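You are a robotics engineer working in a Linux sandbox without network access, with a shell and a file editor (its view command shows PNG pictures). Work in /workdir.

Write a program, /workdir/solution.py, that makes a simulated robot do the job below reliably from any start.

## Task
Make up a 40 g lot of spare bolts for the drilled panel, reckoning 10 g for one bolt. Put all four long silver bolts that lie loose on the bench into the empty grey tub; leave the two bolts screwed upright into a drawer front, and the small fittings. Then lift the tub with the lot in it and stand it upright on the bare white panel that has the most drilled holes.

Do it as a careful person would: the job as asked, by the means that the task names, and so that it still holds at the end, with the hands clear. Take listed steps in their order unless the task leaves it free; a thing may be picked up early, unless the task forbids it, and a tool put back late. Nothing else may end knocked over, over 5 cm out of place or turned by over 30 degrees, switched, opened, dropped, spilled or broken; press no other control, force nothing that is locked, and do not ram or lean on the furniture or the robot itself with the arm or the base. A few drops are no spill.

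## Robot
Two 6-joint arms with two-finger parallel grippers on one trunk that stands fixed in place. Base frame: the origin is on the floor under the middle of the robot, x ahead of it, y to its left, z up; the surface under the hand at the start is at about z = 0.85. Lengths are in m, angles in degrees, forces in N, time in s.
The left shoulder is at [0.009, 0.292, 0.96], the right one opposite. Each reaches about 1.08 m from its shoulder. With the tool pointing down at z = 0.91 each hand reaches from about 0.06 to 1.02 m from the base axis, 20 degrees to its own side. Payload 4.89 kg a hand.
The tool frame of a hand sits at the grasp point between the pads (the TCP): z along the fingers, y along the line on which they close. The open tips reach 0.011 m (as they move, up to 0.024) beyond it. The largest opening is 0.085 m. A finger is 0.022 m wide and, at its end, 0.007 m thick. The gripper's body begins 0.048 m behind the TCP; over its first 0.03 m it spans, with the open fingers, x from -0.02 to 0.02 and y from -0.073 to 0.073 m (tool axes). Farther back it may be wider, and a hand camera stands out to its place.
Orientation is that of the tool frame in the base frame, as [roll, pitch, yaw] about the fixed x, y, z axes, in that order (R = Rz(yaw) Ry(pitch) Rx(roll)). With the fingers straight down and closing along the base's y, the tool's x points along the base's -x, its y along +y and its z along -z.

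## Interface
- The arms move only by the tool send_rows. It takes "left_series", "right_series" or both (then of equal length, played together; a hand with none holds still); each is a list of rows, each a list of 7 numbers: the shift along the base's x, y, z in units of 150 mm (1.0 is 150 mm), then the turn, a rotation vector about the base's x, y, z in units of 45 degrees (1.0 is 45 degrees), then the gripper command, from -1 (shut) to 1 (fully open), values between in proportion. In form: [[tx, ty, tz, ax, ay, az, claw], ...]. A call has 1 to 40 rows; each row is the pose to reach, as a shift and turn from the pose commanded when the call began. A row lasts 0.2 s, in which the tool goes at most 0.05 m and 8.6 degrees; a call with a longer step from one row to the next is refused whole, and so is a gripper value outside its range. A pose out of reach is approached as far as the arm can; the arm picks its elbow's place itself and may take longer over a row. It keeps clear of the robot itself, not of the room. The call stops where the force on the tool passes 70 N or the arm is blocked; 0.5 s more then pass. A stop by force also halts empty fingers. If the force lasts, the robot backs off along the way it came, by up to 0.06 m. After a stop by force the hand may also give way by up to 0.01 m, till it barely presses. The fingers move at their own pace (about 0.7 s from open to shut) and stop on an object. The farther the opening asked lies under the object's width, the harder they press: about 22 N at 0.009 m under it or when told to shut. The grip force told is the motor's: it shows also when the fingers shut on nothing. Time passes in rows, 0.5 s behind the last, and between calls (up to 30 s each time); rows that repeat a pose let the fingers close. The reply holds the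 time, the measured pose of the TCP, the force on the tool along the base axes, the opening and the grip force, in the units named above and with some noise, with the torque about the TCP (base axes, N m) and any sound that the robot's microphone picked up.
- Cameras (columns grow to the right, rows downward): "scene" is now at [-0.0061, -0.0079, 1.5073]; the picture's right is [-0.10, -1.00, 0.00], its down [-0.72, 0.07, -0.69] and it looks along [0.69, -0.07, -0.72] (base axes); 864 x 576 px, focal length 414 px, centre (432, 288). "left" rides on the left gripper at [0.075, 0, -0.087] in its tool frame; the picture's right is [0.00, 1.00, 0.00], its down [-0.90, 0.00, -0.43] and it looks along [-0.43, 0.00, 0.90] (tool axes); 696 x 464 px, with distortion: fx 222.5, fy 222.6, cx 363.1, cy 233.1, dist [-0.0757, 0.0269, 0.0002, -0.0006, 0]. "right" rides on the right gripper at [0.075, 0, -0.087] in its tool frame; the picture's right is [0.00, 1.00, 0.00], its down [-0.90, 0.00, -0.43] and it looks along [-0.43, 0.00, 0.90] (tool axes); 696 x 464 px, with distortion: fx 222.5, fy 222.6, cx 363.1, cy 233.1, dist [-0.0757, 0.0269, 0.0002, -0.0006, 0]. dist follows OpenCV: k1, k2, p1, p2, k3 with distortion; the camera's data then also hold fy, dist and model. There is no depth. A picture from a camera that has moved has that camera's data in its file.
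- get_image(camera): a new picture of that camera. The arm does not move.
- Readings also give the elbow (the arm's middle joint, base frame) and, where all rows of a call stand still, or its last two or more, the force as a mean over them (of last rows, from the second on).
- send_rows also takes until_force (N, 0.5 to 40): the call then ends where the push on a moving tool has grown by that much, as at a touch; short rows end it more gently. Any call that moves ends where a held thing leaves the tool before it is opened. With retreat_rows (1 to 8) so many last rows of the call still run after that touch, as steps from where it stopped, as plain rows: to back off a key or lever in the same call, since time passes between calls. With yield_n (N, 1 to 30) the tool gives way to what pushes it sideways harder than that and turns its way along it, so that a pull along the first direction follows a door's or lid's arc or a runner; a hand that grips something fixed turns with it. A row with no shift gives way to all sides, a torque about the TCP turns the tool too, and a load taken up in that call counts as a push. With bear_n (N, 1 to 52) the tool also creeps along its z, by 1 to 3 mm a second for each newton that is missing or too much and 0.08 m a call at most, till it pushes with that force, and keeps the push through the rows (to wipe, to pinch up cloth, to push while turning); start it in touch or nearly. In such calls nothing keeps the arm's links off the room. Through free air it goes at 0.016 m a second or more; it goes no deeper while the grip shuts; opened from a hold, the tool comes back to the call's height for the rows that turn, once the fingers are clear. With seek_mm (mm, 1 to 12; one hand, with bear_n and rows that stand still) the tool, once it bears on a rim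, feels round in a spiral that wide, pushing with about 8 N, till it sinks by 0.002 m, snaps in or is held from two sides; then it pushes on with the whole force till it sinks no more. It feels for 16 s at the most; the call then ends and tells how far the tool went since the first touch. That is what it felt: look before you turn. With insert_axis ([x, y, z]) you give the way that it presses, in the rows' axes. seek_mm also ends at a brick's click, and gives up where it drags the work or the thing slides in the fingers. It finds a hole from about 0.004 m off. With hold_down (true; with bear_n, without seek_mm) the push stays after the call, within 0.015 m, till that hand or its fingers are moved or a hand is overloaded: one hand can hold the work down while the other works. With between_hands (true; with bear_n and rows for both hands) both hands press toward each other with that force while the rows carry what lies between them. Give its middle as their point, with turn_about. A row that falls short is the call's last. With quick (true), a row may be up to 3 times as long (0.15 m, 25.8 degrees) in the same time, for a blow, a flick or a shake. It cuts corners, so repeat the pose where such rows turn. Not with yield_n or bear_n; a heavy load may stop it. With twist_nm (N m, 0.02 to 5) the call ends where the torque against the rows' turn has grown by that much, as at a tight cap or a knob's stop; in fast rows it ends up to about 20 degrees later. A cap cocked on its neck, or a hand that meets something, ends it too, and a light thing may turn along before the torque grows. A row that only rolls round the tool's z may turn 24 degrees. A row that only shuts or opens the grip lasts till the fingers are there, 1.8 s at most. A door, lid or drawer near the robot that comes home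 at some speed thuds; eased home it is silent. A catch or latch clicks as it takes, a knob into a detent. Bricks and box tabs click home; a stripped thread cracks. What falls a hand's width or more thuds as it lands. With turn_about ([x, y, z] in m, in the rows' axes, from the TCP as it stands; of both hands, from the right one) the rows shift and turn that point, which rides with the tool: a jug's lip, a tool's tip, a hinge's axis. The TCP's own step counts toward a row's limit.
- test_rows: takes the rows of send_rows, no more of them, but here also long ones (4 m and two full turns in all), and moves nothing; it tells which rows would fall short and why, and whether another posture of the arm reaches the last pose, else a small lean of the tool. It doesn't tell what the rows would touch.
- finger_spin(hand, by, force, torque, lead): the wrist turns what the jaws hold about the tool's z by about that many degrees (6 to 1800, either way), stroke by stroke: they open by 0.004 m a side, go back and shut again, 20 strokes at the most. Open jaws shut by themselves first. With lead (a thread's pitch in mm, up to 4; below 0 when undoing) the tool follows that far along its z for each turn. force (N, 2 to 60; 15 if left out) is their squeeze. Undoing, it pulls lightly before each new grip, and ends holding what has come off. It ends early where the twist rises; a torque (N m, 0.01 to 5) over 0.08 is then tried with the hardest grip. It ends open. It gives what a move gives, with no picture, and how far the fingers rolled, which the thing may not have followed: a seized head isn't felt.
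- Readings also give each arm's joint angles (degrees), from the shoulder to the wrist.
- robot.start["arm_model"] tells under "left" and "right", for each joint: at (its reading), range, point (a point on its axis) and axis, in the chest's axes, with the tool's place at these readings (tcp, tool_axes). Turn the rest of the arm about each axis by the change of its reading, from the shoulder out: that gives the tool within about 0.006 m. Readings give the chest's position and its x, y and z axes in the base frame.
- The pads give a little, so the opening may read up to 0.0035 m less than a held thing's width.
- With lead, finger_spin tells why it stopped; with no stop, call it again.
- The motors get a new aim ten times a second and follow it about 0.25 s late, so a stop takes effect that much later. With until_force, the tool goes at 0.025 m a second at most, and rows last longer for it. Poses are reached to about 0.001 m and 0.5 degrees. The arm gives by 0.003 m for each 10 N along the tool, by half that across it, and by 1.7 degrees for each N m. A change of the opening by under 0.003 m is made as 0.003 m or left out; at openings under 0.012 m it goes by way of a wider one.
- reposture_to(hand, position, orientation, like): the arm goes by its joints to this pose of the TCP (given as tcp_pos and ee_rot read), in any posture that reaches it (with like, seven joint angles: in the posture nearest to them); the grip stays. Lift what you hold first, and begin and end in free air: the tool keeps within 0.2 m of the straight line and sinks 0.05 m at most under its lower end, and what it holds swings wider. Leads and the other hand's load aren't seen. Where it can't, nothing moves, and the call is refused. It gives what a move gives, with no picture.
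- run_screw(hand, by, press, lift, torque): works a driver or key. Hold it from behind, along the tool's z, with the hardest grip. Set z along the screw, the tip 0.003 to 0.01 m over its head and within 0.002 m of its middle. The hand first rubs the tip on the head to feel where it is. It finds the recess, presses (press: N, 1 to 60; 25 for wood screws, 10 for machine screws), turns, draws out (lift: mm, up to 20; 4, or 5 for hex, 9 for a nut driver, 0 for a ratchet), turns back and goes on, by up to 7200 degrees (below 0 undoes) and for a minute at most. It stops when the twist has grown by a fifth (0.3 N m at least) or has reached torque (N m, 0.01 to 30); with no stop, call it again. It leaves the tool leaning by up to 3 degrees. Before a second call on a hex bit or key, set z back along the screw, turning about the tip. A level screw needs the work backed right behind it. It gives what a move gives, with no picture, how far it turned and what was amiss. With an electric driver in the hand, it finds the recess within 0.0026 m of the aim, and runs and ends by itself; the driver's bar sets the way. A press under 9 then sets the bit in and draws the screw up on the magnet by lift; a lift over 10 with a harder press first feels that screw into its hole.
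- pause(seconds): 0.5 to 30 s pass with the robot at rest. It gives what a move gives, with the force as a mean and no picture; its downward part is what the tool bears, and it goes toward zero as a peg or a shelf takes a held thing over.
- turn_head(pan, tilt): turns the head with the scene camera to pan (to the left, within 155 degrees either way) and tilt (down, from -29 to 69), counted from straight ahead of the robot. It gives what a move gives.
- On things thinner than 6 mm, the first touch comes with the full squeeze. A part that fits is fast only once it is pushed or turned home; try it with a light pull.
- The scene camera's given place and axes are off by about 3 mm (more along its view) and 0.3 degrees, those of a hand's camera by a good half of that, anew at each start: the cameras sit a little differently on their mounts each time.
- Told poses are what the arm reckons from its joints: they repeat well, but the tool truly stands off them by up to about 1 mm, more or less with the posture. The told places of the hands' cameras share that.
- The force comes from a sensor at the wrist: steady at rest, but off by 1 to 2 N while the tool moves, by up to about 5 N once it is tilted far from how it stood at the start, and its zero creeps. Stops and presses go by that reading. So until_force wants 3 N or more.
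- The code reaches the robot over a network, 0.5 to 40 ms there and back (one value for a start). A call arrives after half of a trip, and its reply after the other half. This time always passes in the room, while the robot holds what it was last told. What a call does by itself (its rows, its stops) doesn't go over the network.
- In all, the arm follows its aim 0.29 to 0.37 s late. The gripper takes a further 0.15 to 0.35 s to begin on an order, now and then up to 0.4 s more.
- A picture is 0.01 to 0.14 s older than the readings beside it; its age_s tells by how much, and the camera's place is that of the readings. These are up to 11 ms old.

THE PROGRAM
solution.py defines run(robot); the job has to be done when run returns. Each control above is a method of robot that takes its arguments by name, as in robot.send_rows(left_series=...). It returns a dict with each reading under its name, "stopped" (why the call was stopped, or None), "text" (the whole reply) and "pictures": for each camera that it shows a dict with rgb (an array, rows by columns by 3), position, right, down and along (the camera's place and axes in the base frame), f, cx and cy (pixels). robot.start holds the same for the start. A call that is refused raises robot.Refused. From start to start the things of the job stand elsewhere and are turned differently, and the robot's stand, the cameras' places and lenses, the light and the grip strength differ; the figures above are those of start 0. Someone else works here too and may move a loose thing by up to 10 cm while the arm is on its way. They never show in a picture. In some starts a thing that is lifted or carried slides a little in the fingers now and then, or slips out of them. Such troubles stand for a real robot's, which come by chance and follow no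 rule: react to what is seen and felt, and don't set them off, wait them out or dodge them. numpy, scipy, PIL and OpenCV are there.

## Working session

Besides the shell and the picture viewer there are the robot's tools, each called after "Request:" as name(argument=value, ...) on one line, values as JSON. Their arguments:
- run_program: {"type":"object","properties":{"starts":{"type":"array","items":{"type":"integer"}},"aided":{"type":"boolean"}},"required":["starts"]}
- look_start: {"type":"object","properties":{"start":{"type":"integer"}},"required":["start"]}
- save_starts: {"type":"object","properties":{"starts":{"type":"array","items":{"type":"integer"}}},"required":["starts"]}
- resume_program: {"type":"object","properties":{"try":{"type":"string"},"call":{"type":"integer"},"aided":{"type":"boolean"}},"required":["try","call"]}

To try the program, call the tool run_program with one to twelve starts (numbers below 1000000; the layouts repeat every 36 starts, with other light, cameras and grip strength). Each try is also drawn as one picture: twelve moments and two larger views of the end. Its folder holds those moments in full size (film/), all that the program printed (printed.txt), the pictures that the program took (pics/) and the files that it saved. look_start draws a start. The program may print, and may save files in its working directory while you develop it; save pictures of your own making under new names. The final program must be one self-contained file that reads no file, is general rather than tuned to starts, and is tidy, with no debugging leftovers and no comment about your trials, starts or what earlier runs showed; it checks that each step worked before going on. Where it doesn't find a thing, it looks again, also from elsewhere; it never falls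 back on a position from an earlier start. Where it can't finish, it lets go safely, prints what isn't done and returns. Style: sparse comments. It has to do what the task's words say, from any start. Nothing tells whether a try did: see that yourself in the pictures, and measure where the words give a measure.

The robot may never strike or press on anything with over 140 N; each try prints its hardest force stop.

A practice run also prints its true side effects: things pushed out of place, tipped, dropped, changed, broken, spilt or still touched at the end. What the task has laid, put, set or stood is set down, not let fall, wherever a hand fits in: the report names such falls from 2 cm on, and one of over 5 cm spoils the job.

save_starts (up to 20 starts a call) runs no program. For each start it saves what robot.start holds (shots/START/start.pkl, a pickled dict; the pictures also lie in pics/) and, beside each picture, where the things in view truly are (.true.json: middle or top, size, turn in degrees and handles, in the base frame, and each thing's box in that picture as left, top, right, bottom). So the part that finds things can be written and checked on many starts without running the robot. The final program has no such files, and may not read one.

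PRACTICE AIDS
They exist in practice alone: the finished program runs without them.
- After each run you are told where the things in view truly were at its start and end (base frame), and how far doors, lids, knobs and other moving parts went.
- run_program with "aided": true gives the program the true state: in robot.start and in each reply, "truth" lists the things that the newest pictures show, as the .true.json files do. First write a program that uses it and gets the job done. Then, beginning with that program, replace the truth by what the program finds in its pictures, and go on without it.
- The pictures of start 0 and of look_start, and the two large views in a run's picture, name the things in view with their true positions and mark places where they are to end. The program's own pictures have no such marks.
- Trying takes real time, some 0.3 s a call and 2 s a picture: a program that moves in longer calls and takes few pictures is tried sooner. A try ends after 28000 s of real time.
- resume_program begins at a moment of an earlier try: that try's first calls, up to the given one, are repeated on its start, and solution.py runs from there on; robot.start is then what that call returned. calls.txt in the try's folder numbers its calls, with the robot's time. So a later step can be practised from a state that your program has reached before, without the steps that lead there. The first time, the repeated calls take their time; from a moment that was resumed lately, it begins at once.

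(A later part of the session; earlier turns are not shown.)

```bash
cd /workdir && sed -n 420,1000p dev/main.py
```

```text
        spot = plan.xy[window][labels == labels[reach, reach]]
        radius = apart(spot, spot.mean(0)).max() + plan.step / 2
        ring = spot.mean(0) + (radius + 0.005) * unit(np.arange(0, 360, 15))
        if (radius < 0.011 and len(spot) * plan.step ** 2 > 0.45 * np.pi * radius ** 2
                and plan.read(plan.seen, ring).mean() > 0.9
                and np.percentile(plan.read(white, ring), 10) > 0.35
                and np.percentile(plan.read(depth, ring), 90) < 0.2 * depth[row, column]):
            holes.append(spot.mean(0))
    return np.reshape(holes, (-1, 2))


def find_panel(view, near=None):
    """The white panel with the most holes, in the whole picture or close to where one was."""
    centre, half = view.ground(PANEL_TOP) if near is None else (near.xy, 0.3)
    holes = find_holes(view, centre, half)
    if len(holes) == 0:
        return None
    plan = Plan(view, centre, half, PANEL_TOP, 0.004)
    white = np.clip((view.whiteness(plan.light, plan.warmth) - 0.45) / 0.2, -1, 1).astype(np.float32) * plan.seen
    marks = np.zeros_like(white)
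    marks[tuple(np.round((holes - plan.xy[0, 0]) / plan.step).astype(int).T)] = 1
    ticks = np.arange(-45, 46) * plan.step
    best, panel = 0.25, None
    for angle in range(0, 180, 3):
        depth = (PANEL_HALF - np.abs(lattice(ticks, ticks) @ frame(angle).T)).min(-1).astype(np.float32)
        border = np.clip(depth / 0.002, -1, 1) * (np.abs(depth) < 0.016)
        inside = (depth > 0.008).astype(np.float32)
        outline, bare, count = (cv2.filter2D(layer, -1, kernel, borderType=cv2.BORDER_CONSTANT) for layer, kernel in (
            (white, border / np.abs(border).sum()), (np.minimum(white, 0), inside / inside.sum()), (marks, inside)))
        score = (outline + 4 * bare + 0.1 * count) * (count > 0.5) * (bare > -0.08) * (outline > 0.15)
        if near is not None:
            score *= apart(plan.xy, near.xy) < 0.14
        cell = np.unravel_index(score.argmax(), score.shape)
        if score[cell] > best:
            best, panel = score[cell], Panel(plan.xy[cell], angle, round(float(count[cell])))
    return panel


# ---------------------------------------------------------------- the open part of the bench

class Bench:
    """The stretch of bare wood that is clear enough to work over, from a head picture."""

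    def __init__(self, view, tub, panel):
        plan = Plan(view, np.array([0.3, 0]), 0.9, BENCH, 0.005)
        light, warmth = tones(cv2.medianBlur(plan.rgb.astype(np.uint8), 5))
        wood = plan.seen & (np.abs(light - view.wood[0]) < 0.4) & (np.abs(warmth - view.wood[1]) < 0.14)
        low = ndimage.binary_closing(wood, iterations=2)
        if tub is not None:
            low |= ~plan.seen & (apart(plan.xy, tub) < 0.17)
        if panel is not None:
            low |= panel.bears(plan.xy, -0.025)
        labels = ndimage.label(ndimage.distance_transform_edt(low, plan.step) > 0.045)[0]
        sizes = np.bincount(labels[(labels > 0) & (apart(plan.xy, [0, 0]) < 1)], minlength=labels.max() + 1)
        core = (sizes > 0.25 * sizes.max())[labels]
        roomy = core & (ndimage.distance_transform_edt(wood, plan.step) > TUB_R + 0.022)
        self.core, self.roomy = (plan.xy[::4, ::4][mask[::4, ::4]] for mask in (core, roomy))

    def includes(self, xy):
        return (apart(self.core, xy) < 0.13).any()

    def tour(self, start):
        """Evenly spread places to look from, the nearest first."""
        stops = []
        for xy in sorted(self.core, key=lambda xy: apart(xy, start)):
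            if apart(xy, start) < 0.6 and all(apart(xy, stop) > 0.14 for stop in stops):
                stops.append(xy)
        return stops


# ---------------------------------------------------------------- the arms

class Hand:
    def __init__(self, robot, readings, name):
        self.robot, self.readings, self.name = robot, readings, name
        self.base = np.add(readings["arm_model"][name]["point"][0], readings["chest position"])
        self.side = np.sign(self.base[1])
        self.opening = OPEN
        self.taken = None  # where the load was gripped, and the height it is carried at
        self.camera_offsets = []

    @property
    def position(self):
        return np.array(self.readings[f"{self.name}_tcp_pos"], float)

    @property
    def rotation(self):
        return Rotation.from_euler("xyz", self.readings[f"{self.name}_ee_rot"], degrees=True)

    @property
    def angles(self):
        axes = self.rotation.as_matrix()
        yaw = heading(axes[:, 1]) - 90
        return yaw, heading([-axes[2, 2], -axes[:2, 2] @ unit(yaw)])

    @property
    def width(self):
        return self.readings[f"{self.name}_grip_width"]

    @property
    def gripping(self):
        return self.width > self.opening + 0.0025

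    def azimuth(self, position, yaw=0, tilt=0):
        """Direction of the upright plane in which the arm works for this pose."""
        wrist = position[:2] - 0.242 * tool(yaw, tilt)[:2, 2] - self.base[:2]
        return heading(wrist) + self.side * np.degrees(np.arcsin(0.127 / max(np.linalg.norm(wrist), 0.127)))

    def twist(self, position, yaw, tilt):
        return wrap(yaw - self.azimuth(position, yaw, tilt))

    def forearm_end(self, position, yaw, tilt):
        """Where the forearm ends in the arm's plane: outward and upward from the shoulder."""
        outward, along = unit(self.azimuth(position, yaw, tilt)), tool(yaw, tilt)[:, 2]
        wrist, link = position - 0.242 * along - self.base, np.array([-along[2], along[:2] @ outward])
        return np.array([wrist[:2] @ outward, wrist[2]]) - 0.1 * link / np.linalg.norm(link)

    def reaches(self, position, yaw=None, tilt=0):
        yaw = self.azimuth(position) if yaw is None else yaw
        out, up = self.forearm_end(position, yaw, tilt)
        return (out > 0.03 and up > 0.05 and 0.2 < np.hypot(out, up) < 0.805
                and abs(self.twist(position, yaw, tilt)) < 160)

    def send(self, rows, **options):
        """Play rows of shift and turn with the present opening, and return why they were stopped, if they were."""
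        series = [[*map(float, row), 2 * self.opening / OPEN - 1] for row in rows]
        self.readings.update(self.robot.send_rows(**{f"{self.name}_series": series}, **options))
        return self.readings["stopped"]

    def move(self, position, yaw=None, tilt=None, opening=None, speed=0.2, touch=None):
        """Go in a straight line. With a touch force, stop at a contact and tell whether there was one."""
        start, (yaw_now, tilt_now) = self.position, self.angles
        yaw, tilt = yaw_now if yaw is None else yaw, tilt_now if tilt is None else tilt
        self.opening = self.opening if opening is None else opening
        first, last = (np.array([*p, self.azimuth(p, y, t) + self.twist(p, y, t), t])
                       for p, y, t in ((start, yaw_now, tilt_now), (position, yaw, tilt)))
        steps = 1 + int(max(np.linalg.norm(position - start) / (0.2 * speed), np.hypot(*(last - first)[3:]) / 8))
        path = np.linspace(first, last, steps + 1)[1:]
        for index in range(0, steps, 20):
            rows = [[*(pose[:3] - self.position) / 0.15,
                     *(Rotation.from_matrix(tool(*pose[3:])) * self.rotation.inv()).as_rotvec(degrees=True) / 45]
                    for pose in path[index:index + 20]]
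            stopped = self.send(rows, **({"until_force": touch} if touch else {}))
            if self.taken and not self.gripping:
                raise Mishap("the load slipped out")
            if stopped and touch:
                return True
            if stopped:
                raise Mishap(stopped)
        if np.linalg.norm(self.position - position) > 0.006:
            raise Mishap("the hand fell short")
        return False

    def set_fingers(self, opening):
        self.opening = opening
        self.send(np.zeros((2, 6)))

    def take(self, opening, narrowest, widest, height):
        """Grip, check by the width that the right thing is held, and lift it to this height."""
        self.set_fingers(opening)
        if not narrowest < self.width < widest:
            raise Mishap("the grip missed")
        self.taken = self.position, self.angles, height
        self.move(at(self.position, height), speed=0.08)

    def let_go(self, opening):
        self.taken = None
        self.set_fingers(opening)

    def withdraw(self):
        """Put back what is held, open, and rise clear of everything."""
        if self.taken and self.gripping:
            position, angles, height = self.taken
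            with suppress(Mishap):
                self.move(at(self.position, height), speed=0.1)
                self.move(at(position, height), *angles, speed=0.1)
                self.move(position - [0, 0, 0.003], touch=4)
        self.let_go(OPEN if self.opening > BOLT_OPENING else max(self.opening, RELEASE_OPENING))
        self.move(at(self.position, max(self.position[2], TRAVEL)), speed=0.1)

    def park(self, aside=False):
        goal = at(self.base[:2] + 0.35 * unit(25 * self.side * aside), 1.2)
        if np.linalg.norm(self.position - goal) > 0.02:
            if self.position[2] < LOOKOUT:
                self.move(at(self.position, LOOKOUT), tilt=0)
            self.move(goal, 0, 0, OPEN)

    def look(self):
        view = View(self.robot.get_image(camera=self.name)["pictures"][self.name], self.width)
        if not self.taken:
            self.camera_offsets.append(view.side_offset(self.width))
        view.position += np.median(self.camera_offsets or [0]) * view.axes[0]
        return view


@dataclass
class Grasp:
    """A leaning pinch near one end of a bolt, so that the other end hangs low into the tub."""
    hand: Hand
    bolt: Bolt
    turn: float
    tilt: float

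    @property
    def yaw(self):
        return self.bolt.angle + self.turn

    def point(self, back=0):
        corner = self.bolt.xy + 0.011 * unit(self.bolt.angle + (180 if self.turn > 90 else 0))
        return at(corner, BENCH) + tool(self.yaw, self.tilt) @ [0.011, 0, -TIP - back]

    def reachable(self):
        low = [self.point(), self.point(STANDOFF)]
        high = [at(point, TRAVEL) for point in low]
        return (all(self.hand.reaches(point, self.yaw, self.tilt) for point in low + high)
                and self.hand.reaches(high[1], self.yaw))

    def clearance(self, tub, foot):
        hand = hand_envelope(BOLT_OPENING) @ tool(self.yaw, self.tilt).T
        points = np.vstack([hand + self.point(back) for back in (0, STANDOFF / 2, STANDOFF)])
        return np.hypot(np.maximum(apart(points, tub) - TUB_R, 0), np.maximum(points[:, 2] - foot - TUB_H, 0)).min()


# ---------------------------------------------------------------- the job

class Job:
    def __init__(self, robot):
        self.robot, readings = robot, dict(robot.start)
        self.hands = [Hand(robot, readings, name) for name in ("left", "right")]
        self.gaze = readings["head pan, tilt"]
        self.tub, self.foot, self.floor = None, BENCH, None
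        self.bench = self.panel = None
        self.bolts, self.failures = [], []
        self.sure = self.likely = 0  # bolts known to be in the tub by two signs, and by one

    # -- looking

    def head_view(self):
        return View(self.robot.get_image(camera="scene")["pictures"]["scene"])

    def use(self, hand):
        for other in self.hands:
            if other is not hand:
                other.park(aside=True)
        return hand

    def nearest_hand(self, xy):
        return min(self.hands, key=lambda hand: apart(hand.base, xy))

    def look_over(self, xy):
        hand = self.use(self.nearest_hand(xy))
        outward, distance = unit(heading(xy - hand.base[:2])), np.clip(apart(xy, hand.base) - 0.03, 0.3, 0.8)
        position = at(hand.base[:2] + distance * outward, LOOKOUT)
        hand.move(position, hand.azimuth(position), 0, OPEN)
        return hand.look()

    def spot_tub(self, view, anywhere=False):
        """Update the tub's place if this view shows it, and mask it out of the view."""
        close = view.position[2] < BENCH + 0.31
        found = find_tub(view, (BENCH, PANEL_TOP) if close else (self.foot,), None if anywhere else self.tub)
        if found and (self.tub is None or apart(found[0], self.tub) > 0.015
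                      or view.grain(found[0], found[1] + TUB_H) < 0.001):
            self.tub, self.foot = found
        if self.tub is not None:
            view.hide_tub(self.tub, self.foot)
        return found is not None

    def spot_panel(self, view, anywhere=False):
        found = find_panel(view, None if anywhere else self.panel)
        if found is None or found.holes < (4 if anywhere else 2):
            return False
        self.panel = found
        return True

    def spot_bolts(self, view, near=None):
        """Update the list of loose bolts, and return those that this view shows."""
        shown = []
        for seen in find_bolts(view, self.bench.includes, near):
            known = next((bolt for bolt in self.bolts if apart(bolt.xy, seen.xy) < 0.02), None)
            if known and seen.grain < 1.5 * known.grain:
                known.angle += wrap(2 * (seen.angle - known.angle)) / 2
                known.xy, known.grain, known.doubt = seen.xy, seen.grain, min(seen.doubt, known.doubt)
            elif not known and seen.doubt < 1.15 and len(self.failures_at(seen.xy)) < 5:
                self.bolts.append(known := seen)
            shown += [known] if known else []
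        return shown

    def search(self, found, start=None):
        """Look at the bench from the head, then from the hands, till found() holds."""
        for hand in self.hands:
            hand.park()
        for turn in (0, 35, -35):
            if turn:
                self.robot.turn_head(pan=self.gaze[0] + turn, tilt=45)
            view = self.head_view()
            if turn:
                self.robot.turn_head(pan=self.gaze[0], tilt=self.gaze[1])
            tub_shown = self.spot_tub(view, anywhere=True)
            self.spot_panel(view, anywhere=True)
            if not turn or tub_shown:
                self.bench = Bench(view, self.tub, self.panel)
            self.spot_bolts(view)
            if found():
                return True
        start = 0.65 * unit(self.gaze[0]) if start is None else start
        for xy in self.bench.tour(start):
            view = self.look_over(xy)
            self.spot_tub(view)
            if self.panel is None:
                self.spot_panel(view, anywhere=True)
            self.spot_bolts(view)
            if found():
                return True
        return False

    def centre_over_tub(self, hand, height, twist, tilt=0, ahead=0):
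        """Bring the hand over the tub by its own camera, and return the last view."""
        for _ in range(6):
            aim = self.tub
            yaw = hand.azimuth(aim) + twist
            position = at(aim + ahead * unit(yaw), height)
            if not hand.reaches(position, yaw, tilt):
                raise Mishap("the tub is out of reach")
            hand.move(position, yaw, tilt, speed=0.15)
            view = hand.look()
            if self.spot_tub(view):
                if apart(aim, self.tub) < 0.002:
                    return view
            elif not (self.spot_tub(self.head_view(), anywhere=True) and apart(aim, self.tub) > 0.002):
                hand.move(position, yaw - np.copysign(90, twist), 0)
                if not self.spot_tub(hand.look()):
                    break
        self.tub = None
        raise Mishap("the tub is lost from sight")

    def tub_has_gained(self):
        """Look into the tub, always from the same side, and tell whether its floor has changed."""
        hand = self.use(self.nearest_hand(self.tub))
        hand.opening = OPEN
        view = self.centre_over_tub(hand, TRAVEL + self.foot - BENCH, 80 * hand.side, ahead=0.06)
        before, self.floor = self.floor, tub_floor(view, self.tub, self.foot)
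        return before is not None and floor_change(before, self.floor) > 30

    # -- the bolts

    def failures_at(self, xy):
        return [grasp for place, grasp in self.failures if apart(place, xy) < 0.02]

    def plan_grasp(self, bolt, tub):
        """The best way to take this bolt to a tub at that place, or None."""
        best, choice = np.inf, None
        for hand, end, skew, tilt in product(self.hands, (0, 180), (0, 20, -20), (35, 45, 25)):
            grasp = Grasp(hand, bolt, end + skew, tilt)
            if not (hand.reaches(at(tub, TRAVEL)) and grasp.reachable()):
                continue
            clearance = grasp.clearance(tub, self.foot)
            stretch = max(np.linalg.norm(hand.forearm_end(point, grasp.yaw, lean))
                          for point, lean in ((grasp.point(STANDOFF), tilt), (at(tub, TRAVEL), 0)))
            repeats = sum(old is not None and old.hand is hand and abs(wrap(old.yaw - grasp.yaw)) < 10
                          for old in self.failures_at(bolt.xy))
            cost = (abs(tilt - 35) / 10 + abs(skew) / 15 + 100 * max(0, 0.025 - clearance) + 2 * repeats
                    + abs(hand.twist(grasp.point(), grasp.yaw, tilt)) / 200 + 5 * max(0, stretch - 0.65))
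            if clearance > 0.006 and cost < best:
                best, choice = cost, grasp
        return choice

    def inspect(self, bolt):
        """Take a close look at a bolt and at how the tub stands to it; tell whether the bolt is there."""
        grasp = self.plan_grasp(bolt, self.tub)
        if grasp:
            self.use(grasp.hand).move(at(grasp.point(STANDOFF), TRAVEL), grasp.yaw, 0, 0.05)
        view = grasp.hand.look() if grasp else self.look_over(bolt.xy)
        if not self.spot_tub(view) and apart(self.tub, bolt.xy) < 0.26:
            self.spot_tub(self.head_view())
        if bolt in self.spot_bolts(view, bolt.xy):
            return True
        self.failures.append((bolt.xy, grasp))
        return False

    def take_bolt(self, grasp):
        hand, bolt = self.use(grasp.hand), grasp.bolt
        self.failures.append((bolt.xy, grasp))
        above = at(grasp.point(STANDOFF), TRAVEL)
        if apart(hand.position, above) > 0.02:
            hand.move(above, grasp.yaw, 0)
        hand.move(above - [0, 0, 0.02], grasp.yaw, grasp.tilt, BOLT_OPENING)
        if hand.move(grasp.point(STANDOFF), touch=5):
            raise Mishap("something is in the way")
        view = hand.look()
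        self.spot_tub(view)
        if bolt not in self.spot_bolts(view, bolt.xy) or grasp.clearance(self.tub, self.foot) < 0.003:
            raise Mishap("the bolt or the tub has moved")
        if hand.move(grasp.point() + [0, 0, 0.012], grasp.yaw, touch=5):
            raise Mishap("something is in the way")
        hand.move(grasp.point() - [0, 0, 0.005], touch=4)
        if hand.position[2] > grasp.point()[2] + 0.003:
            raise Mishap("the fingers did not get down to the bench")
        hand.move(hand.position + [0, 0, 0.001])
        hand.take(0, 0.004, 0.0085, TRAVEL)
        self.failures.pop()

    def release_in_tub(self, hand):
        twist = np.clip(hand.twist(self.tub, hand.angles[0], 0), -130, 130)
        for _ in range(3):
            self.centre_over_tub(hand, TRAVEL + self.foot - BENCH, twist)
            above, rim = hand.position, self.foot + TUB_H
            hand.move(at(self.tub, rim - RELEASE_DEPTH), touch=4)
            if hand.position[2] < rim + 0.005 and rim_surrounds(hand.look(), self.tub, rim):
                hand.let_go(RELEASE_OPENING)
                self.likely += 1
            hand.move(above, speed=0.1)
            if not hand.taken:
                return
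        raise Mishap("the bolt does not go into the tub")

    def add_bolt(self, bolt):
        there = self.inspect(bolt)
        grasp = there and self.plan_grasp(bolt, self.tub)
        if grasp:
            self.take_bolt(grasp)
            self.bolts.remove(bolt)
            self.release_in_tub(grasp.hand)
            if self.tub_has_gained():
                self.likely, self.sure = self.likely - 1, self.sure + 1
        elif there:
            self.shift_tub(lambda spot: self.plan_grasp(bolt, spot))
        else:
            self.bolts.remove(bolt)

    # -- the tub

    def carry_height(self):
        return BENCH + TUB_GRIP_HEIGHT + TUB_LIFT

    def plan_carry(self, origin, goals):
        """A hand and a tilt with which the tub gets from there to the best of these goals, or None."""
        for goal, tilt, hand in product(goals, (0, -25), sorted(self.hands, key=lambda h: apart(h.base, goals[0]))):
            if hand.reaches(at(origin, TRAVEL), tilt=tilt) and hand.reaches(at(goal, self.carry_height()), tilt=tilt):
                return hand, tilt
        return None

    def take_tub(self, hand, tilt):
        self.use(hand).opening = OPEN
        self.centre_over_tub(hand, self.foot + 0.14, 0, tilt)
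        if hand.move(at(self.tub, self.foot + TUB_GRIP_HEIGHT), touch=5):
            raise Mishap("a finger met the rim")
        hand.take(TUB_SQUEEZE, 2 * TUB_R - 0.006, 2 * TUB_R + 0.004, self.carry_height())

    def carry_tub(self, hand, xy):
        hand.move(at(xy, self.carry_height()), hand.azimuth(xy), speed=0.1)

    def set_tub_down(self, hand, level):
        if not hand.move(at(hand.position, level + TUB_GRIP_HEIGHT - 0.006), touch=4):
            raise Mishap("there is nothing under the tub")
        self.tub, self.foot = hand.position[:2], level
        hand.let_go(OPEN)
        hand.move(at(self.tub, level + 0.13), speed=0.1)

    def shift_tub(self, suits):
        """Stand the tub on the nearest free spot of the bench that suits."""
        self.search(lambda: True)
        for spot in sorted(self.bench.roomy, key=lambda xy: apart(xy, self.tub)):
            if apart(spot, self.tub) < 0.06 or any(apart(spot, bolt.xy) < 0.11 for bolt in self.bolts):
                continue
            carry = self.plan_carry(self.tub, [spot])
            if carry and suits(spot):
                self.take_tub(*carry)
                self.carry_tub(carry[0], spot)
                self.set_tub_down(carry[0], BENCH)
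                self.tub_has_gained()
                return
        raise Unfinished("no place for the tub lets an arm go on")

    def place_tub(self):
        """Carry the tub to the panel, and tell whether it is seen to stand there."""
        view = self.look_over(self.panel.xy)
        self.spot_tub(view)
        self.spot_panel(view)
        carry = self.plan_carry(self.tub, self.panel.spots())
        if carry is None:
            self.shift_tub(lambda spot: self.plan_carry(spot, self.panel.spots()))
            return False
        hand, tilt = carry
        self.take_tub(hand, tilt)
        for _ in range(4):
            aim = next((xy for xy in self.panel.spots() if hand.reaches(at(xy, self.carry_height()), tilt=tilt)), None)
            if aim is None:
                raise Mishap("the panel is out of reach")
            self.carry_tub(hand, aim)
            for camera in (hand.look, self.head_view):
                view = camera()
                view.hide_tub(aim, BENCH + TUB_LIFT)
                if self.spot_panel(view):
                    break
            else:
                raise Mishap("the panel is lost from sight")
            if self.panel.bears(aim, TUB_R + 0.012):
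                break
        else:
            raise Mishap("the tub does not come to rest over the panel")
        self.set_tub_down(hand, PANEL_TOP)
        hand.move(at(self.tub - 0.03 * unit(hand.angles[0]), 1.03))
        view = hand.look()
        upright = self.spot_tub(view)
        self.spot_panel(view)
        return upright and self.foot == PANEL_TOP and self.panel.bears(self.tub, TUB_R - 0.005)

    # -- the order of work

    def step(self):
        """Do the next thing that is needed, and tell whether the job is done."""
        if self.tub is None and not self.search(lambda: self.tub is not None):
            raise Unfinished("the upright tub is not to be found")
        if self.floor is None:
            self.tub_has_gained()
        if self.sure < LOT and (self.bolts or self.search(lambda: self.bolts, self.tub)):
            self.add_bolt(min(self.bolts, key=lambda bolt: (bolt.doubt > 0.8, apart(bolt.xy, self.tub))))
            return False
        if self.sure + self.likely < LOT:
            raise Unfinished("no more loose bolts are to be found")
        if not self.search(lambda: self.panel, self.tub):
            raise Unfinished("the drilled panel is not to be found")
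        return self.place_tub()

    def recover(self):
        """Free the hands, look afresh, and see whether a bolt that slipped has landed in the tub."""
        bolt_slipped = any(hand.taken and hand.opening == 0 and not hand.gripping for hand in self.hands)
        for hand in self.hands:
            hand.withdraw()
        self.tub, self.bolts = None, []
        if self.search(lambda: self.tub is not None) and bolt_slipped:
            self.likely += self.tub_has_gained()

    def do(self):
        trouble = None
        for _ in range(ATTEMPTS):
            try:
                if trouble:
                    self.recover()
                    trouble = None
                if self.step():
                    return
            except Mishap as mishap:
                print(f"Trying again: {mishap}.")
                trouble = mishap
        raise Unfinished("too many attempts failed")

    def clear_hands(self):
        for hand in self.hands:
            with suppress(Mishap, self.robot.Refused):
                if hand.taken or hand.position[2] < TRAVEL - 0.005:
                    hand.withdraw()
                hand.park()


def run(robot):
    job = Job(robot)
    try:
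        job.do()
        print("Done: the tub with the four bolts stands on the drilled panel.")
    except (Unfinished, robot.Refused) as reason:
        print(f"Not done: {reason}. {job.sure + job.likely} of {LOT} bolts are in the tub, "
              "and the tub is not seen to stand on the drilled panel.")
    finally:
        job.clear_hands()
```

```bash
cd /workdir && cat dev/trace.py && cat dev/inject.py && cat dev/mk.sh && cat dev/digest.py && cat dev/data.py && ls runs && ls runs/009_start2* | head -30
```

```text
# ======== dev tracing (not part of the final file)
import pickle, sys, time, traceback
TXT, LOG, FLOORS, NOW = [], [], [], {}
def note(*a): TXT.append(' '.join(str(x) for x in a))
def r3(x): return np.round(np.asarray(x, float), 4).tolist()
def true_of(name): return [t for t in NOW.get('truth', []) if t['name'] == name]
class Spy:
    def __init__(s, robot): s.r, s.start, s.Refused, s.n = robot, robot.start, robot.Refused, 0
    def __getattr__(s, name):
        def call(**kw):
            for hook in HOOKS: kw = hook(s, name, kw) or kw
            r = getattr(s.r, name)(**kw); s.n += 1
            if name == 'get_image':
                NOW['truth'] = r.get('truth', [])
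                f = sys._getframe(1); names = []
                while f and len(names) < 4: names.append(f.f_code.co_name); f = f.f_back
                names = [n for n in names if n not in ('look', 'head_view', 'wrapped', 'call')]
                cam = kw['camera']
                LOG.append(dict(tag=names[0], cam=cam, opening=NOW.get(cam + '_grip_width'), reply={k: v for k, v in r.items() if k != 'pictures'}))
                note(f'#{s.n} picture {cam} {names[0]}')
            else:
                NOW.update({k: v for k, v in r.items() if k not in ('pictures', 'truth')})
                if name == 'send_rows':
                    h = 'left' if 'left_series' in kw else 'right'
                    extra = [l for l in r['text'].split('\n') if l.split(':')[0] not in r]
                    note(f"#{s.n} {r['time_s']:.1f} {h} n{len(kw[h+'_series'])} {kw.get('until_force','')} P{r[h+'_tcp_pos']} R{r[h+'_ee_rot']} F{r[h+'_force']} w{r[h+'_grip_width']} J{r[h+'_joint angles']}", r['stopped'] or '', extra or '')
                else: note(f'#{s.n}', name, kw)
            return r
        return call
HOOKS = []
def traced(cls, name, say):
    old = getattr(cls, name)
    def wrapped(self, *a, **k):
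        try: out = old(self, *a, **k)
        except (Mishap, Unfinished) as e:
            note(f'   !! {name}: {e!r}'); raise
        note(f'   {name}:', say(self, a, out)); return out
    setattr(cls, name, wrapped)
def err(xy, name):
    ts = true_of(name)
    if not ts or xy is None: return ''
    t = min(ts, key=lambda t: apart(t['centre'], xy))
    return f"err{np.round((np.asarray(xy) - t['centre'][:2]) * 1000, 1).tolist()} yaw{t['yaw']} tilt{t.get('tilt')}"
traced(Job, 'spot_tub', lambda s, a, o: f"{o} {None if s.tub is None else r3(s.tub)} {s.foot} {err(s.tub, 'glue tub')}")
traced(Job, 'spot_panel', lambda s, a, o: f"{o} " + (f"{r3(s.panel.xy)} a{s.panel.angle} h{s.panel.holes} {err(s.panel.xy, 'drilled panel')}" if s.panel else ''))
traced(Job, 'spot_bolts', lambda s, a, o: [f"{r3(b.xy)} a{b.angle:.0f} d{b.doubt:.2f} {err(b.xy, 'spare cam bolt')}" for b in o])
traced(Job, 'inspect', lambda s, a, o: o)
traced(Job, 'take_bolt', lambda s, a, o: f"{a[0].hand.name} turn{a[0].turn} tilt{a[0].tilt} gap{a[0].clearance(s.tub, s.foot):.3f} w{a[0].hand.width}")
traced(Job, 'release_in_tub', lambda s, a, o: 'ok')
traced(Job, 'tub_has_gained', lambda s, a, o: f"{o} sure{s.sure} likely{s.likely}")
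traced(Job, 'shift_tub', lambda s, a, o: r3(s.tub))
traced(Job, 'place_tub', lambda s, a, o: o)
traced(Job, 'recover', lambda s, a, o: f"sure{s.sure} likely{s.likely}")
traced(Job, 'search', lambda s, a, o: o)
_fc = floor_change
def floor_change(a, b):
    o = _fc(a, b); FLOORS.append((a, b)); note('   floor change', o); return o
_fr = rim_surrounds
def rim_surrounds(view, xy, z):
    colours, seen = view.sample(at(xy + unit(np.arange(0, 360, 5))[:, None] * [[0.031], [RIM_R + 0.003]], z))
    light = tones(colours)[0][seen.all(1)]
    o = _fr(view, xy, z); note('   rim at bottom', o, len(light), np.percentile(light[:, 1] - light[:, 0], 25) if len(light) else None); return o
_run = run
def run(robot):
    t = time.process_time()
    try: _run(Spy(robot))
    except Exception: note(traceback.format_exc()); raise
    finally:
        note('cpu', time.process_time() - t)
        open('log.txt', 'w').write('\n'.join(TXT))
        pickle.dump(dict(start={k: v for k, v in robot.start.items() if k != 'pictures'}, log=LOG, floors=FLOORS), open('log.pkl', 'wb'))


# ======== dev fault injection
PLAN = {-5.6: ['bolt_mid:2', 'tub_mid:1'], 24.8: ['bolt_over:1', 'bolt_lift:3'], -3.4: ['bolt_rim:2', 'tub_over:1'], -11.7: ['bolt_over:4', 'tub_lift:1'], 34.3: ['bolt_mid:1', 'bolt_mid:3', 'tub_edge:1']}
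SEEN = {}
def stack():
    f, out = sys._getframe(2), []
    while f: out.append(f.f_code.co_name); f = f.f_back
    return out
def inject(spy, name, kw):
    if name != 'send_rows': return
    key = 'left_series' if 'left_series' in kw else 'right_series'
    rows, st = [list(r) for r in kw[key]], stack()
    claw = rows[0][6]
    kinds = []
    far = np.linalg.norm(rows[-1][:2]) * 0.15 > 0.06
    if claw == -1 and 'release_in_tub' in st and 'centre_over_tub' in st and far: kinds = [('bolt_mid', 0.35), ('bolt_rim', 0.72)]
    elif claw == -1 and 'release_in_tub' in st and kw.get('until_force'): kinds = [('bolt_over', 0)]
    elif claw == -1 and 'take' in st and 'move' in st: kinds = [('bolt_lift', 0.4)]
    elif 0.3 < claw < 0.5 and 'carry_tub' in st and far: kinds = [('tub_mid', 0.3), ('tub_edge', 0.7)]
    elif 0.3 < claw < 0.5 and 'set_tub_down' in st: kinds = [('tub_over', 0)]
    elif 0.3 < claw < 0.5 and 'take' in st and 'move' in st: kinds = [('tub_lift', 0.6)]
    for kind, f in kinds:
        SEEN[kind] = SEEN.get(kind, 0) + 1
        if f'{kind}:{SEEN[kind]}' in PLAN.get(spy.start['head pan, tilt'][0], []):
            k = int(f * len(rows)); note('INJECT', kind, k, len(rows))
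            here = rows[k - 1][:6] if k else [0] * 6
            wide = -0.6 if claw == -1 else 1
            return {key: rows[:k] + [here + [wide]] * 4 + [here + [claw]] * 3}
HOOKS.append(inject)
#!/bin/bash
cd /workdir; cat dev/main.py dev/trace.py "$@" > solution.py; python -c "import solution"
import sys,glob,re,numpy as np
for d in sorted(glob.glob(sys.argv[1]),key=lambda s:int(s.split('start')[1])):
    L=open(d+'/log.txt').read().split('\n'); print('==',d)
    E={'tub':[],'panel':[]}
    for k,l in enumerate(L):
        if '!!' in l or 'recover' in l or 'shift_tub' in l or 'Error' in l or 'inspect: False' in l or 'place_tub: False' in l or 'search: False' in l or 'turn_head' in l or 'bottom False' in l or 'INJECT' in l: print('  ',k,l[:170])
        elif l.startswith('#') and ('stopped' in l or "['" in l) and 'as was asked' not in l: print('  ',k,l[:60],l[l.rfind('] ',0,l.find('J[')+60):][:200])
        m=re.search(r'spot_(tub|panel): True .*err\[(.*?)\]',l)
        if m: E[m[1]].append(round(float(np.hypot(*eval(m[2])))))
    g=[re.search(r'(\w)\w+ turn(\S+) tilt(\d+) gap(\S+) w(\S+)',l) for l in L if 'take_bolt:' in l and '!!' not in l]
    print('   grasps',[f'{m[1]}{m[2]}/{m[3]} g{m[4]} w{m[5]}' for m in g],'floor',[l.split()[-1] for l in L if 'floor change' in l],'tub err>5',[e for e in E['tub'] if e>5],'panel',E['panel'])
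import glob, json, pickle, os, re, numpy as np, cv2
def pic(path):
    d=json.load(open(path[:-4]+'.json'))
    d={k:(np.array(v) if isinstance(v,list) else v) for k,v in d.items()}
    d['rgb']=cv2.imread(path)[:,:,::-1].copy()
    return d
def run_items(run):
    L=pickle.load(open(run+'/log.pkl','rb'))
    ps=[p for p in sorted(glob.glob(run+'/pics/*.png')) if not os.path.basename(p).startswith('000')]
    assert len(ps)==len(L['log']),(run,len(ps),len(L['log']))
    out=[]
    for p,e in zip(ps,L['log']):
        assert e['cam'] in p
        out.append(dict(path=p,tag=e['tag'],cam=e['cam'],state=e['reply'],truth=e['reply'].get('truth',[]),run=run,**({'opening':e['opening']} if e.get('opening') is not None else {})))
    return out
def all_items(pat='runs/00[5-9]_start*'):
    return [i for r in sorted(glob.glob(pat)) if os.path.exists(r+'/log.pkl') for i in run_items(r)]
def start_items():
    out=[]
    for d in sorted(glob.glob('shots/*'),key=lambda s:int(s.split('/')[1])):
        s=pickle.load(open(d+'/start.pkl','rb')); s.pop('pictures')
        tr={}
        for c in ('scene','left','right'):
            for t in json.load(open(f'{d}/pics/000_{c}.true.json'))['things']: tr[(t['name'],tuple(t.get('centre',[0])))]=t
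        for c in ('scene','left','right'):
            out.append(dict(path=f'{d}/pics/000_{c}.png',tag='start',cam=c,state=s,truth=list(tr.values()),run=d))
    return out
OPEN=dict(bolt_look=.05,bolt_hover=.02,tub_above=.006,tub_in=.006,tub_lifted=.075,panel_over=.075)
def opening(i): return None if i['cam']=='scene' else i.get('opening',OPEN.get(i['tag'],.085))
def things(i,name): return [t for t in i['truth'] if t['name']==name]
def loose_truth(items):
    """All loose bolt places per run (any time)."""
    d={}
    for i in items:
        for t in things(i,'spare cam bolt'):
            if t['centre'][2]<0.855: d.setdefault(i['run'],{})[tuple(np.round(t['centre'],2))]=t
    return d
002_start1
003_start0
004_start0
005_start0
005_start4
006_start1
006_start10
006_start13
006_start16
006_start2
006_start3
006_start7
006_start8
007_start0
007_start13
008_start1
008_start10
008_start2
008_start3
008_start4
008_start5
008_start6
008_start7
008_start8
008_start9
009_start0
009_start1
009_start2
009_start3
009_start4
calls.txt
film
film.png
log.pkl
log.txt
pics
printed.txt
solution.py
```

```bash
cd /workdir && grep -v '^#[0-9]* [0-9]' runs/009_start2/log.txt | cut -c1-330 | sed -n 1,175p
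```

```text
#3 picture scene search
   spot_tub: True [0.5518, 0.172] 0.85 err[-2.2, -3.0] yaw-104.0 tilt0
   spot_panel: True [0.6998, -0.3999] a12 h7 err[4.8, -2.9] yaw-168.0 tilt0
   spot_bolts: ['[0.6023, -0.1906] a91 d0.28 err[2.3, -2.6] yaw180.0 tilt90', '[0.6956, -0.2744] a129 d0.49 err[3.6, -3.4] yaw-140.0 tilt90', '[0.5874, 0.0946] a13 d0.38 err[-0.6, -3.4] yaw-80.0 tilt90', '[0.6977, 0.1686] a91 d0.41 err[-2.3, -3.4] yaw180.0 tilt90']
   search: True
#6 picture left centre_over_tub
   spot_tub: True [0.556, 0.178] 0.85 err[2.0, 3.0] yaw-104.0 tilt0
#8 picture left centre_over_tub
   spot_tub: True [0.5557, 0.1779] 0.85 err[1.7, 2.9] yaw-104.0 tilt0
   tub_has_gained: False sure0 likely0
#10 picture left inspect
   spot_tub: True [0.557, 0.1745] 0.85 err[3.0, -0.5] yaw-104.0 tilt0
   spot_bolts: ['[0.5913, 0.0975] a11 d0.38 err[3.3, -0.5] yaw-80.0 tilt90', '[0.7029, 0.1701] a91 d0.41 err[2.9, -1.9] yaw180.0 tilt90', '[0.6649, 0.0459] a171 d0.97 err[76.9, -52.1] yaw-80.0 tilt90']
   inspect: True
#13 picture left take_bolt
   spot_tub: True [0.6276, 0.1778] 0.85 err[1.6, -0.2] yaw-104.0 tilt0
   spot_bolts: ['[0.5898, 0.0986] a11 d0.37 err[1.8, 0.6] yaw-80.0 tilt90']
   !! take_bolt: Mishap('the bolt or the tub has moved')
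#21 picture scene search
   spot_tub: True [0.6238, 0.1755] 0.85 err[-2.2, -2.5] yaw-104.0 tilt0
   spot_panel: True [0.6997, -0.3998] a12 h7 err[4.7, -2.8] yaw-168.0 tilt0
   spot_bolts: ['[0.6022, -0.1905] a91 d0.29 err[2.2, -2.5] yaw180.0 tilt90', '[0.6953, -0.2745] a129 d0.53 err[3.3, -3.5] yaw-140.0 tilt90', '[0.5869, 0.0946] a11 d0.38 err[-1.1, -3.4] yaw-80.0 tilt90']
   search: True
   recover: sure0 likely0
#25 picture left inspect
   spot_tub: True [0.6239, 0.1781] 0.85 err[-2.1, 0.1] yaw-104.0 tilt0
   spot_bolts: ['[0.5854, 0.098] a15 d0.38 err[-2.6, 0.0] yaw-80.0 tilt90']
   inspect: True
#28 picture left take_bolt
   spot_tub: True [0.6241, 0.1772] 0.85 err[-1.9, -0.8] yaw-104.0 tilt0
   spot_bolts: ['[0.5868, 0.0978] a11 d0.38 err[-1.2, -0.2] yaw-80.0 tilt90']
   take_bolt: left turn180 tilt35 gap0.031 w0.0059
#35 picture left centre_over_tub
   spot_tub: True [0.6247, 0.1779] 0.85 err[-1.3, -0.1] yaw-104.0 tilt0
#37 picture left release_in_tub
   rim at bottom True 14 0.9872182
   release_in_tub: ok
#42 picture left centre_over_tub
   spot_tub: True [0.6279, 0.1811] 0.85 err[1.9, 3.1] yaw-104.0 tilt0
#44 picture left centre_over_tub
   spot_tub: True [0.6279, 0.1811] 0.85 err[1.9, 3.1] yaw-104.0 tilt0
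   floor change 614
   tub_has_gained: True sure0 likely1
#46 picture left inspect
   spot_tub: False [0.6279, 0.1811] 0.85 err[1.9, 3.1] yaw-104.0 tilt0
   spot_bolts: ['[0.6918, -0.267] a131 d0.40 err[-0.2, 4.0] yaw-140.0 tilt90', '[0.6021, -0.184] a85 d0.29 err[2.1, 4.0] yaw180.0 tilt90']
   inspect: True
#49 picture left take_bolt
   spot_tub: False [0.6279, 0.1811] 0.85 err[1.9, 3.1] yaw-104.0 tilt0
   spot_bolts: ['[0.6927, -0.2669] a129 d0.38 err[0.7, 4.1] yaw-140.0 tilt90', '[0.6016, -0.185] a91 d0.25 err[1.6, 3.0] yaw180.0 tilt90']
   take_bolt: left turn0 tilt35 gap0.184 w0.0059
INJECT bolt_rim 8 12
   !! release_in_tub: Mishap('the load slipped out')
#63 picture scene search
   spot_tub: True [0.6239, 0.176] 0.85 err[-2.1, -2.0] yaw-104.0 tilt0
   spot_panel: True [0.6998, -0.3998] a12 h7 err[4.8, -2.8] yaw-168.0 tilt0
   spot_bolts: ['[0.696, -0.2747] a129 d0.53 err[4.0, -3.7] yaw-140.0 tilt90']
   search: True
#66 picture left centre_over_tub
   spot_tub: True [0.6281, 0.1816] 0.85 err[2.1, 3.6] yaw-104.0 tilt0
#68 picture left centre_over_tub
   spot_tub: True [0.6281, 0.1816] 0.85 err[2.1, 3.6] yaw-104.0 tilt0
   floor change 133
   tub_has_gained: True sure1 likely0
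   recover: sure1 likely1
#72 picture right inspect
   spot_tub: False [0.6281, 0.1816] 0.85 err[2.1, 3.6] yaw-104.0 tilt0
   spot_bolts: ['[0.6923, -0.2702] a131 d0.53 err[0.3, 0.8] yaw-140.0 tilt90']
   inspect: True
#75 picture right take_bolt
   spot_tub: False [0.6281, 0.1816] 0.85 err[2.1, 3.6] yaw-104.0 tilt0
   spot_bolts: ['[0.6918, -0.2712] a129 d0.28 err[-0.2, -0.2] yaw-140.0 tilt90']
   take_bolt: right turn180 tilt35 gap0.404 w0.0059
#82 picture right centre_over_tub
   spot_tub: True [0.6264, 0.1774] 0.85 err[0.4, -0.6] yaw-104.0 tilt0
#84 picture right centre_over_tub
   spot_tub: True [0.6267, 0.1776] 0.85 err[0.7, -0.4] yaw-104.0 tilt0
#86 picture right release_in_tub
   rim at bottom True 14 0.8707294
   release_in_tub: ok
#92 picture left centre_over_tub
   spot_tub: True [0.6282, 0.1811] 0.85 err[2.2, 3.1] yaw-104.0 tilt0
#94 picture left centre_over_tub
   spot_tub: True [0.6279, 0.1811] 0.85 err[1.9, 3.1] yaw-104.0 tilt0
   floor change 151
   tub_has_gained: True sure1 likely2
#98 picture scene search
   spot_tub: True [0.6279, 0.1811] 0.85 err[1.9, 3.1] yaw-104.0 tilt0
   spot_panel: True [0.6998, -0.3998] a12 h7 err[4.8, -2.8] yaw-168.0 tilt0
   spot_bolts: []
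#99 turn_head {'pan': 31.6, 'tilt': 45}
#100 picture scene search
#101 turn_head {'pan': -3.4, 'tilt': 41.1}
   spot_tub: True [0.6279, 0.1811] 0.85 err[1.9, 3.1] yaw-104.0 tilt0
   spot_panel: False [0.6998, -0.3998] a12 h7 err[4.8, -2.8] yaw-168.0 tilt0
   spot_bolts: []
#102 turn_head {'pan': -38.4, 'tilt': 45}
#103 picture scene search
#104 turn_head {'pan': -3.4, 'tilt': 41.1}
   spot_tub: True [0.6279, 0.1811] 0.85 err[1.9, 3.1] yaw-104.0 tilt0
   spot_panel: True [0.6941, -0.3982] a12 h7 err[-0.9, -1.2] yaw-168.0 tilt0
   spot_bolts: ['[0.5898, 0.1282] a23 d0.87 err[-7.2, -1.8] yaw107.0 tilt90']
   search: True
#107 picture left inspect
   spot_tub: True [0.6243, 0.1779] 0.85 err[-1.7, -0.1] yaw-104.0 tilt0
   spot_bolts: []
   inspect: False
#111 picture scene search
   spot_tub: True [0.6243, 0.1779] 0.85 err[-1.7, -0.1] yaw-104.0 tilt0
   spot_panel: True [0.7008, -0.4007] a12 h6 err[5.8, -3.7] yaw-168.0 tilt0
   spot_bolts: []
#112 turn_head {'pan': 31.6, 'tilt': 45}
#113 picture scene search
#114 turn_head {'pan': -3.4, 'tilt': 41.1}
   spot_tub: True [0.6243, 0.1779] 0.85 err[-1.7, -0.1] yaw-104.0 tilt0
   spot_panel: False [0.7008, -0.4007] a12 h6 err[5.8, -3.7] yaw-168.0 tilt0
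   spot_bolts: []
#115 turn_head {'pan': -38.4, 'tilt': 45}
#116 picture scene search
#117 turn_head {'pan': -3.4, 'tilt': 41.1}
   spot_tub: True [0.6243, 0.1779] 0.85 err[-1.7, -0.1] yaw-104.0 tilt0
   spot_panel: True [0.6923, -0.3969] a12 h7 err[-2.7, 0.1] yaw-168.0 tilt0
   spot_bolts: []
#120 picture left look_over
   spot_tub: True [0.6243, 0.1779] 0.85 err[-1.7, -0.1] yaw-104.0 tilt0
   spot_bolts: ['[0.5044, 0.2872] a89 d0.99 err[-124.6, 103.2] yaw-156.0 tilt105']
   search: True
#122 picture left inspect
   spot_tub: False [0.6243, 0.1779] 0.85 err[-1.7, -0.1] yaw-104.0 tilt0
#123 picture scene inspect
   spot_tub: True [0.6243, 0.1779] 0.85 err[-1.7, -0.1] yaw-104.0 tilt0
   spot_bolts: ['[0.5052, 0.305] a27 d0.99 err[-123.8, 121.0] yaw-156.0 tilt105']
   inspect: True
#127 picture left take_bolt
   spot_tub: True [0.6269, 0.1815] 0.85 err[0.9, 3.5] yaw-104.0 tilt0
   spot_bolts: []
   !! take_bolt: Mishap('the bolt or the tub has moved')
#135 picture scene search
   spot_tub: True [0.6241, 0.1755] 0.85 err[-1.9, -2.5] yaw-104.0 tilt0
   spot_panel: True [0.6998, -0.3992] a12 h6 err[4.8, -2.2] yaw-168.0 tilt0
   spot_bolts: []
   search: True
   recover: sure2 likely1
#136 picture scene search
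   spot_tub: True [0.6241, 0.1755] 0.85 err[-1.9, -2.5] yaw-104.0 tilt0
   spot_panel: True [0.6998, -0.3993] a12 h6 err[4.8, -2.3] yaw-168.0 tilt0
   spot_bolts: []
#137 turn_head {'pan': 31.6, 'tilt': 45}
#138 picture scene search
#139 turn_head {'pan': -3.4, 'tilt': 41.1}
   spot_tub: True [0.6241, 0.1755] 0.85 err[-1.9, -2.5] yaw-104.0 tilt0
   spot_panel: False [0.6998, -0.3993] a12 h6 err[4.8, -2.3] yaw-168.0 tilt0
   spot_bolts: []
#140 turn_head {'pan': -38.4, 'tilt': 45}
#141 picture scene search
#142 turn_head {'pan': -3.4, 'tilt': 41.1}
   spot_tub: True [0.6241, 0.1755] 0.85 err[-1.9, -2.5] yaw-104.0 tilt0
   spot_panel: True [0.6941, -0.3985] a12 h7 err[-0.9, -1.5] yaw-168.0 tilt0
   spot_bolts: []
#145 picture left look_over
   spot_tub: True [0.6241, 0.1755] 0.85 err[-1.9, -2.5] yaw-104.0 tilt0
   spot_bolts: []
#147 picture left look_over
   spot_tub: True [0.6294, 0.177] 0.85 err[3.4, -1.0] yaw-104.0 tilt0
   spot_bolts: ['[0.7023, 0.1687] a87 d0.72 err[2.3, -3.3] yaw180.0 tilt90']
   search: True
#149 picture left inspect
   spot_tub: True [0.6273, 0.177] 0.85 err[1.3, -1.0] yaw-104.0 tilt0
   spot_bolts: ['[0.7019, 0.1651] a97 d0.72 err[1.9, -6.9] yaw180.0 tilt90']
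   inspect: True
#152 picture left take_bolt
   spot_tub: True [0.6281, 0.1766] 0.85 err[2.1, -1.4] yaw-104.0 tilt0
   spot_bolts: ['[0.6998, 0.1701] a93 d0.50 err[-0.2, -1.9] yaw180.0 tilt90']
   !! take_bolt: Mishap('the bolt or the tub has moved')
#160 picture scene search
```

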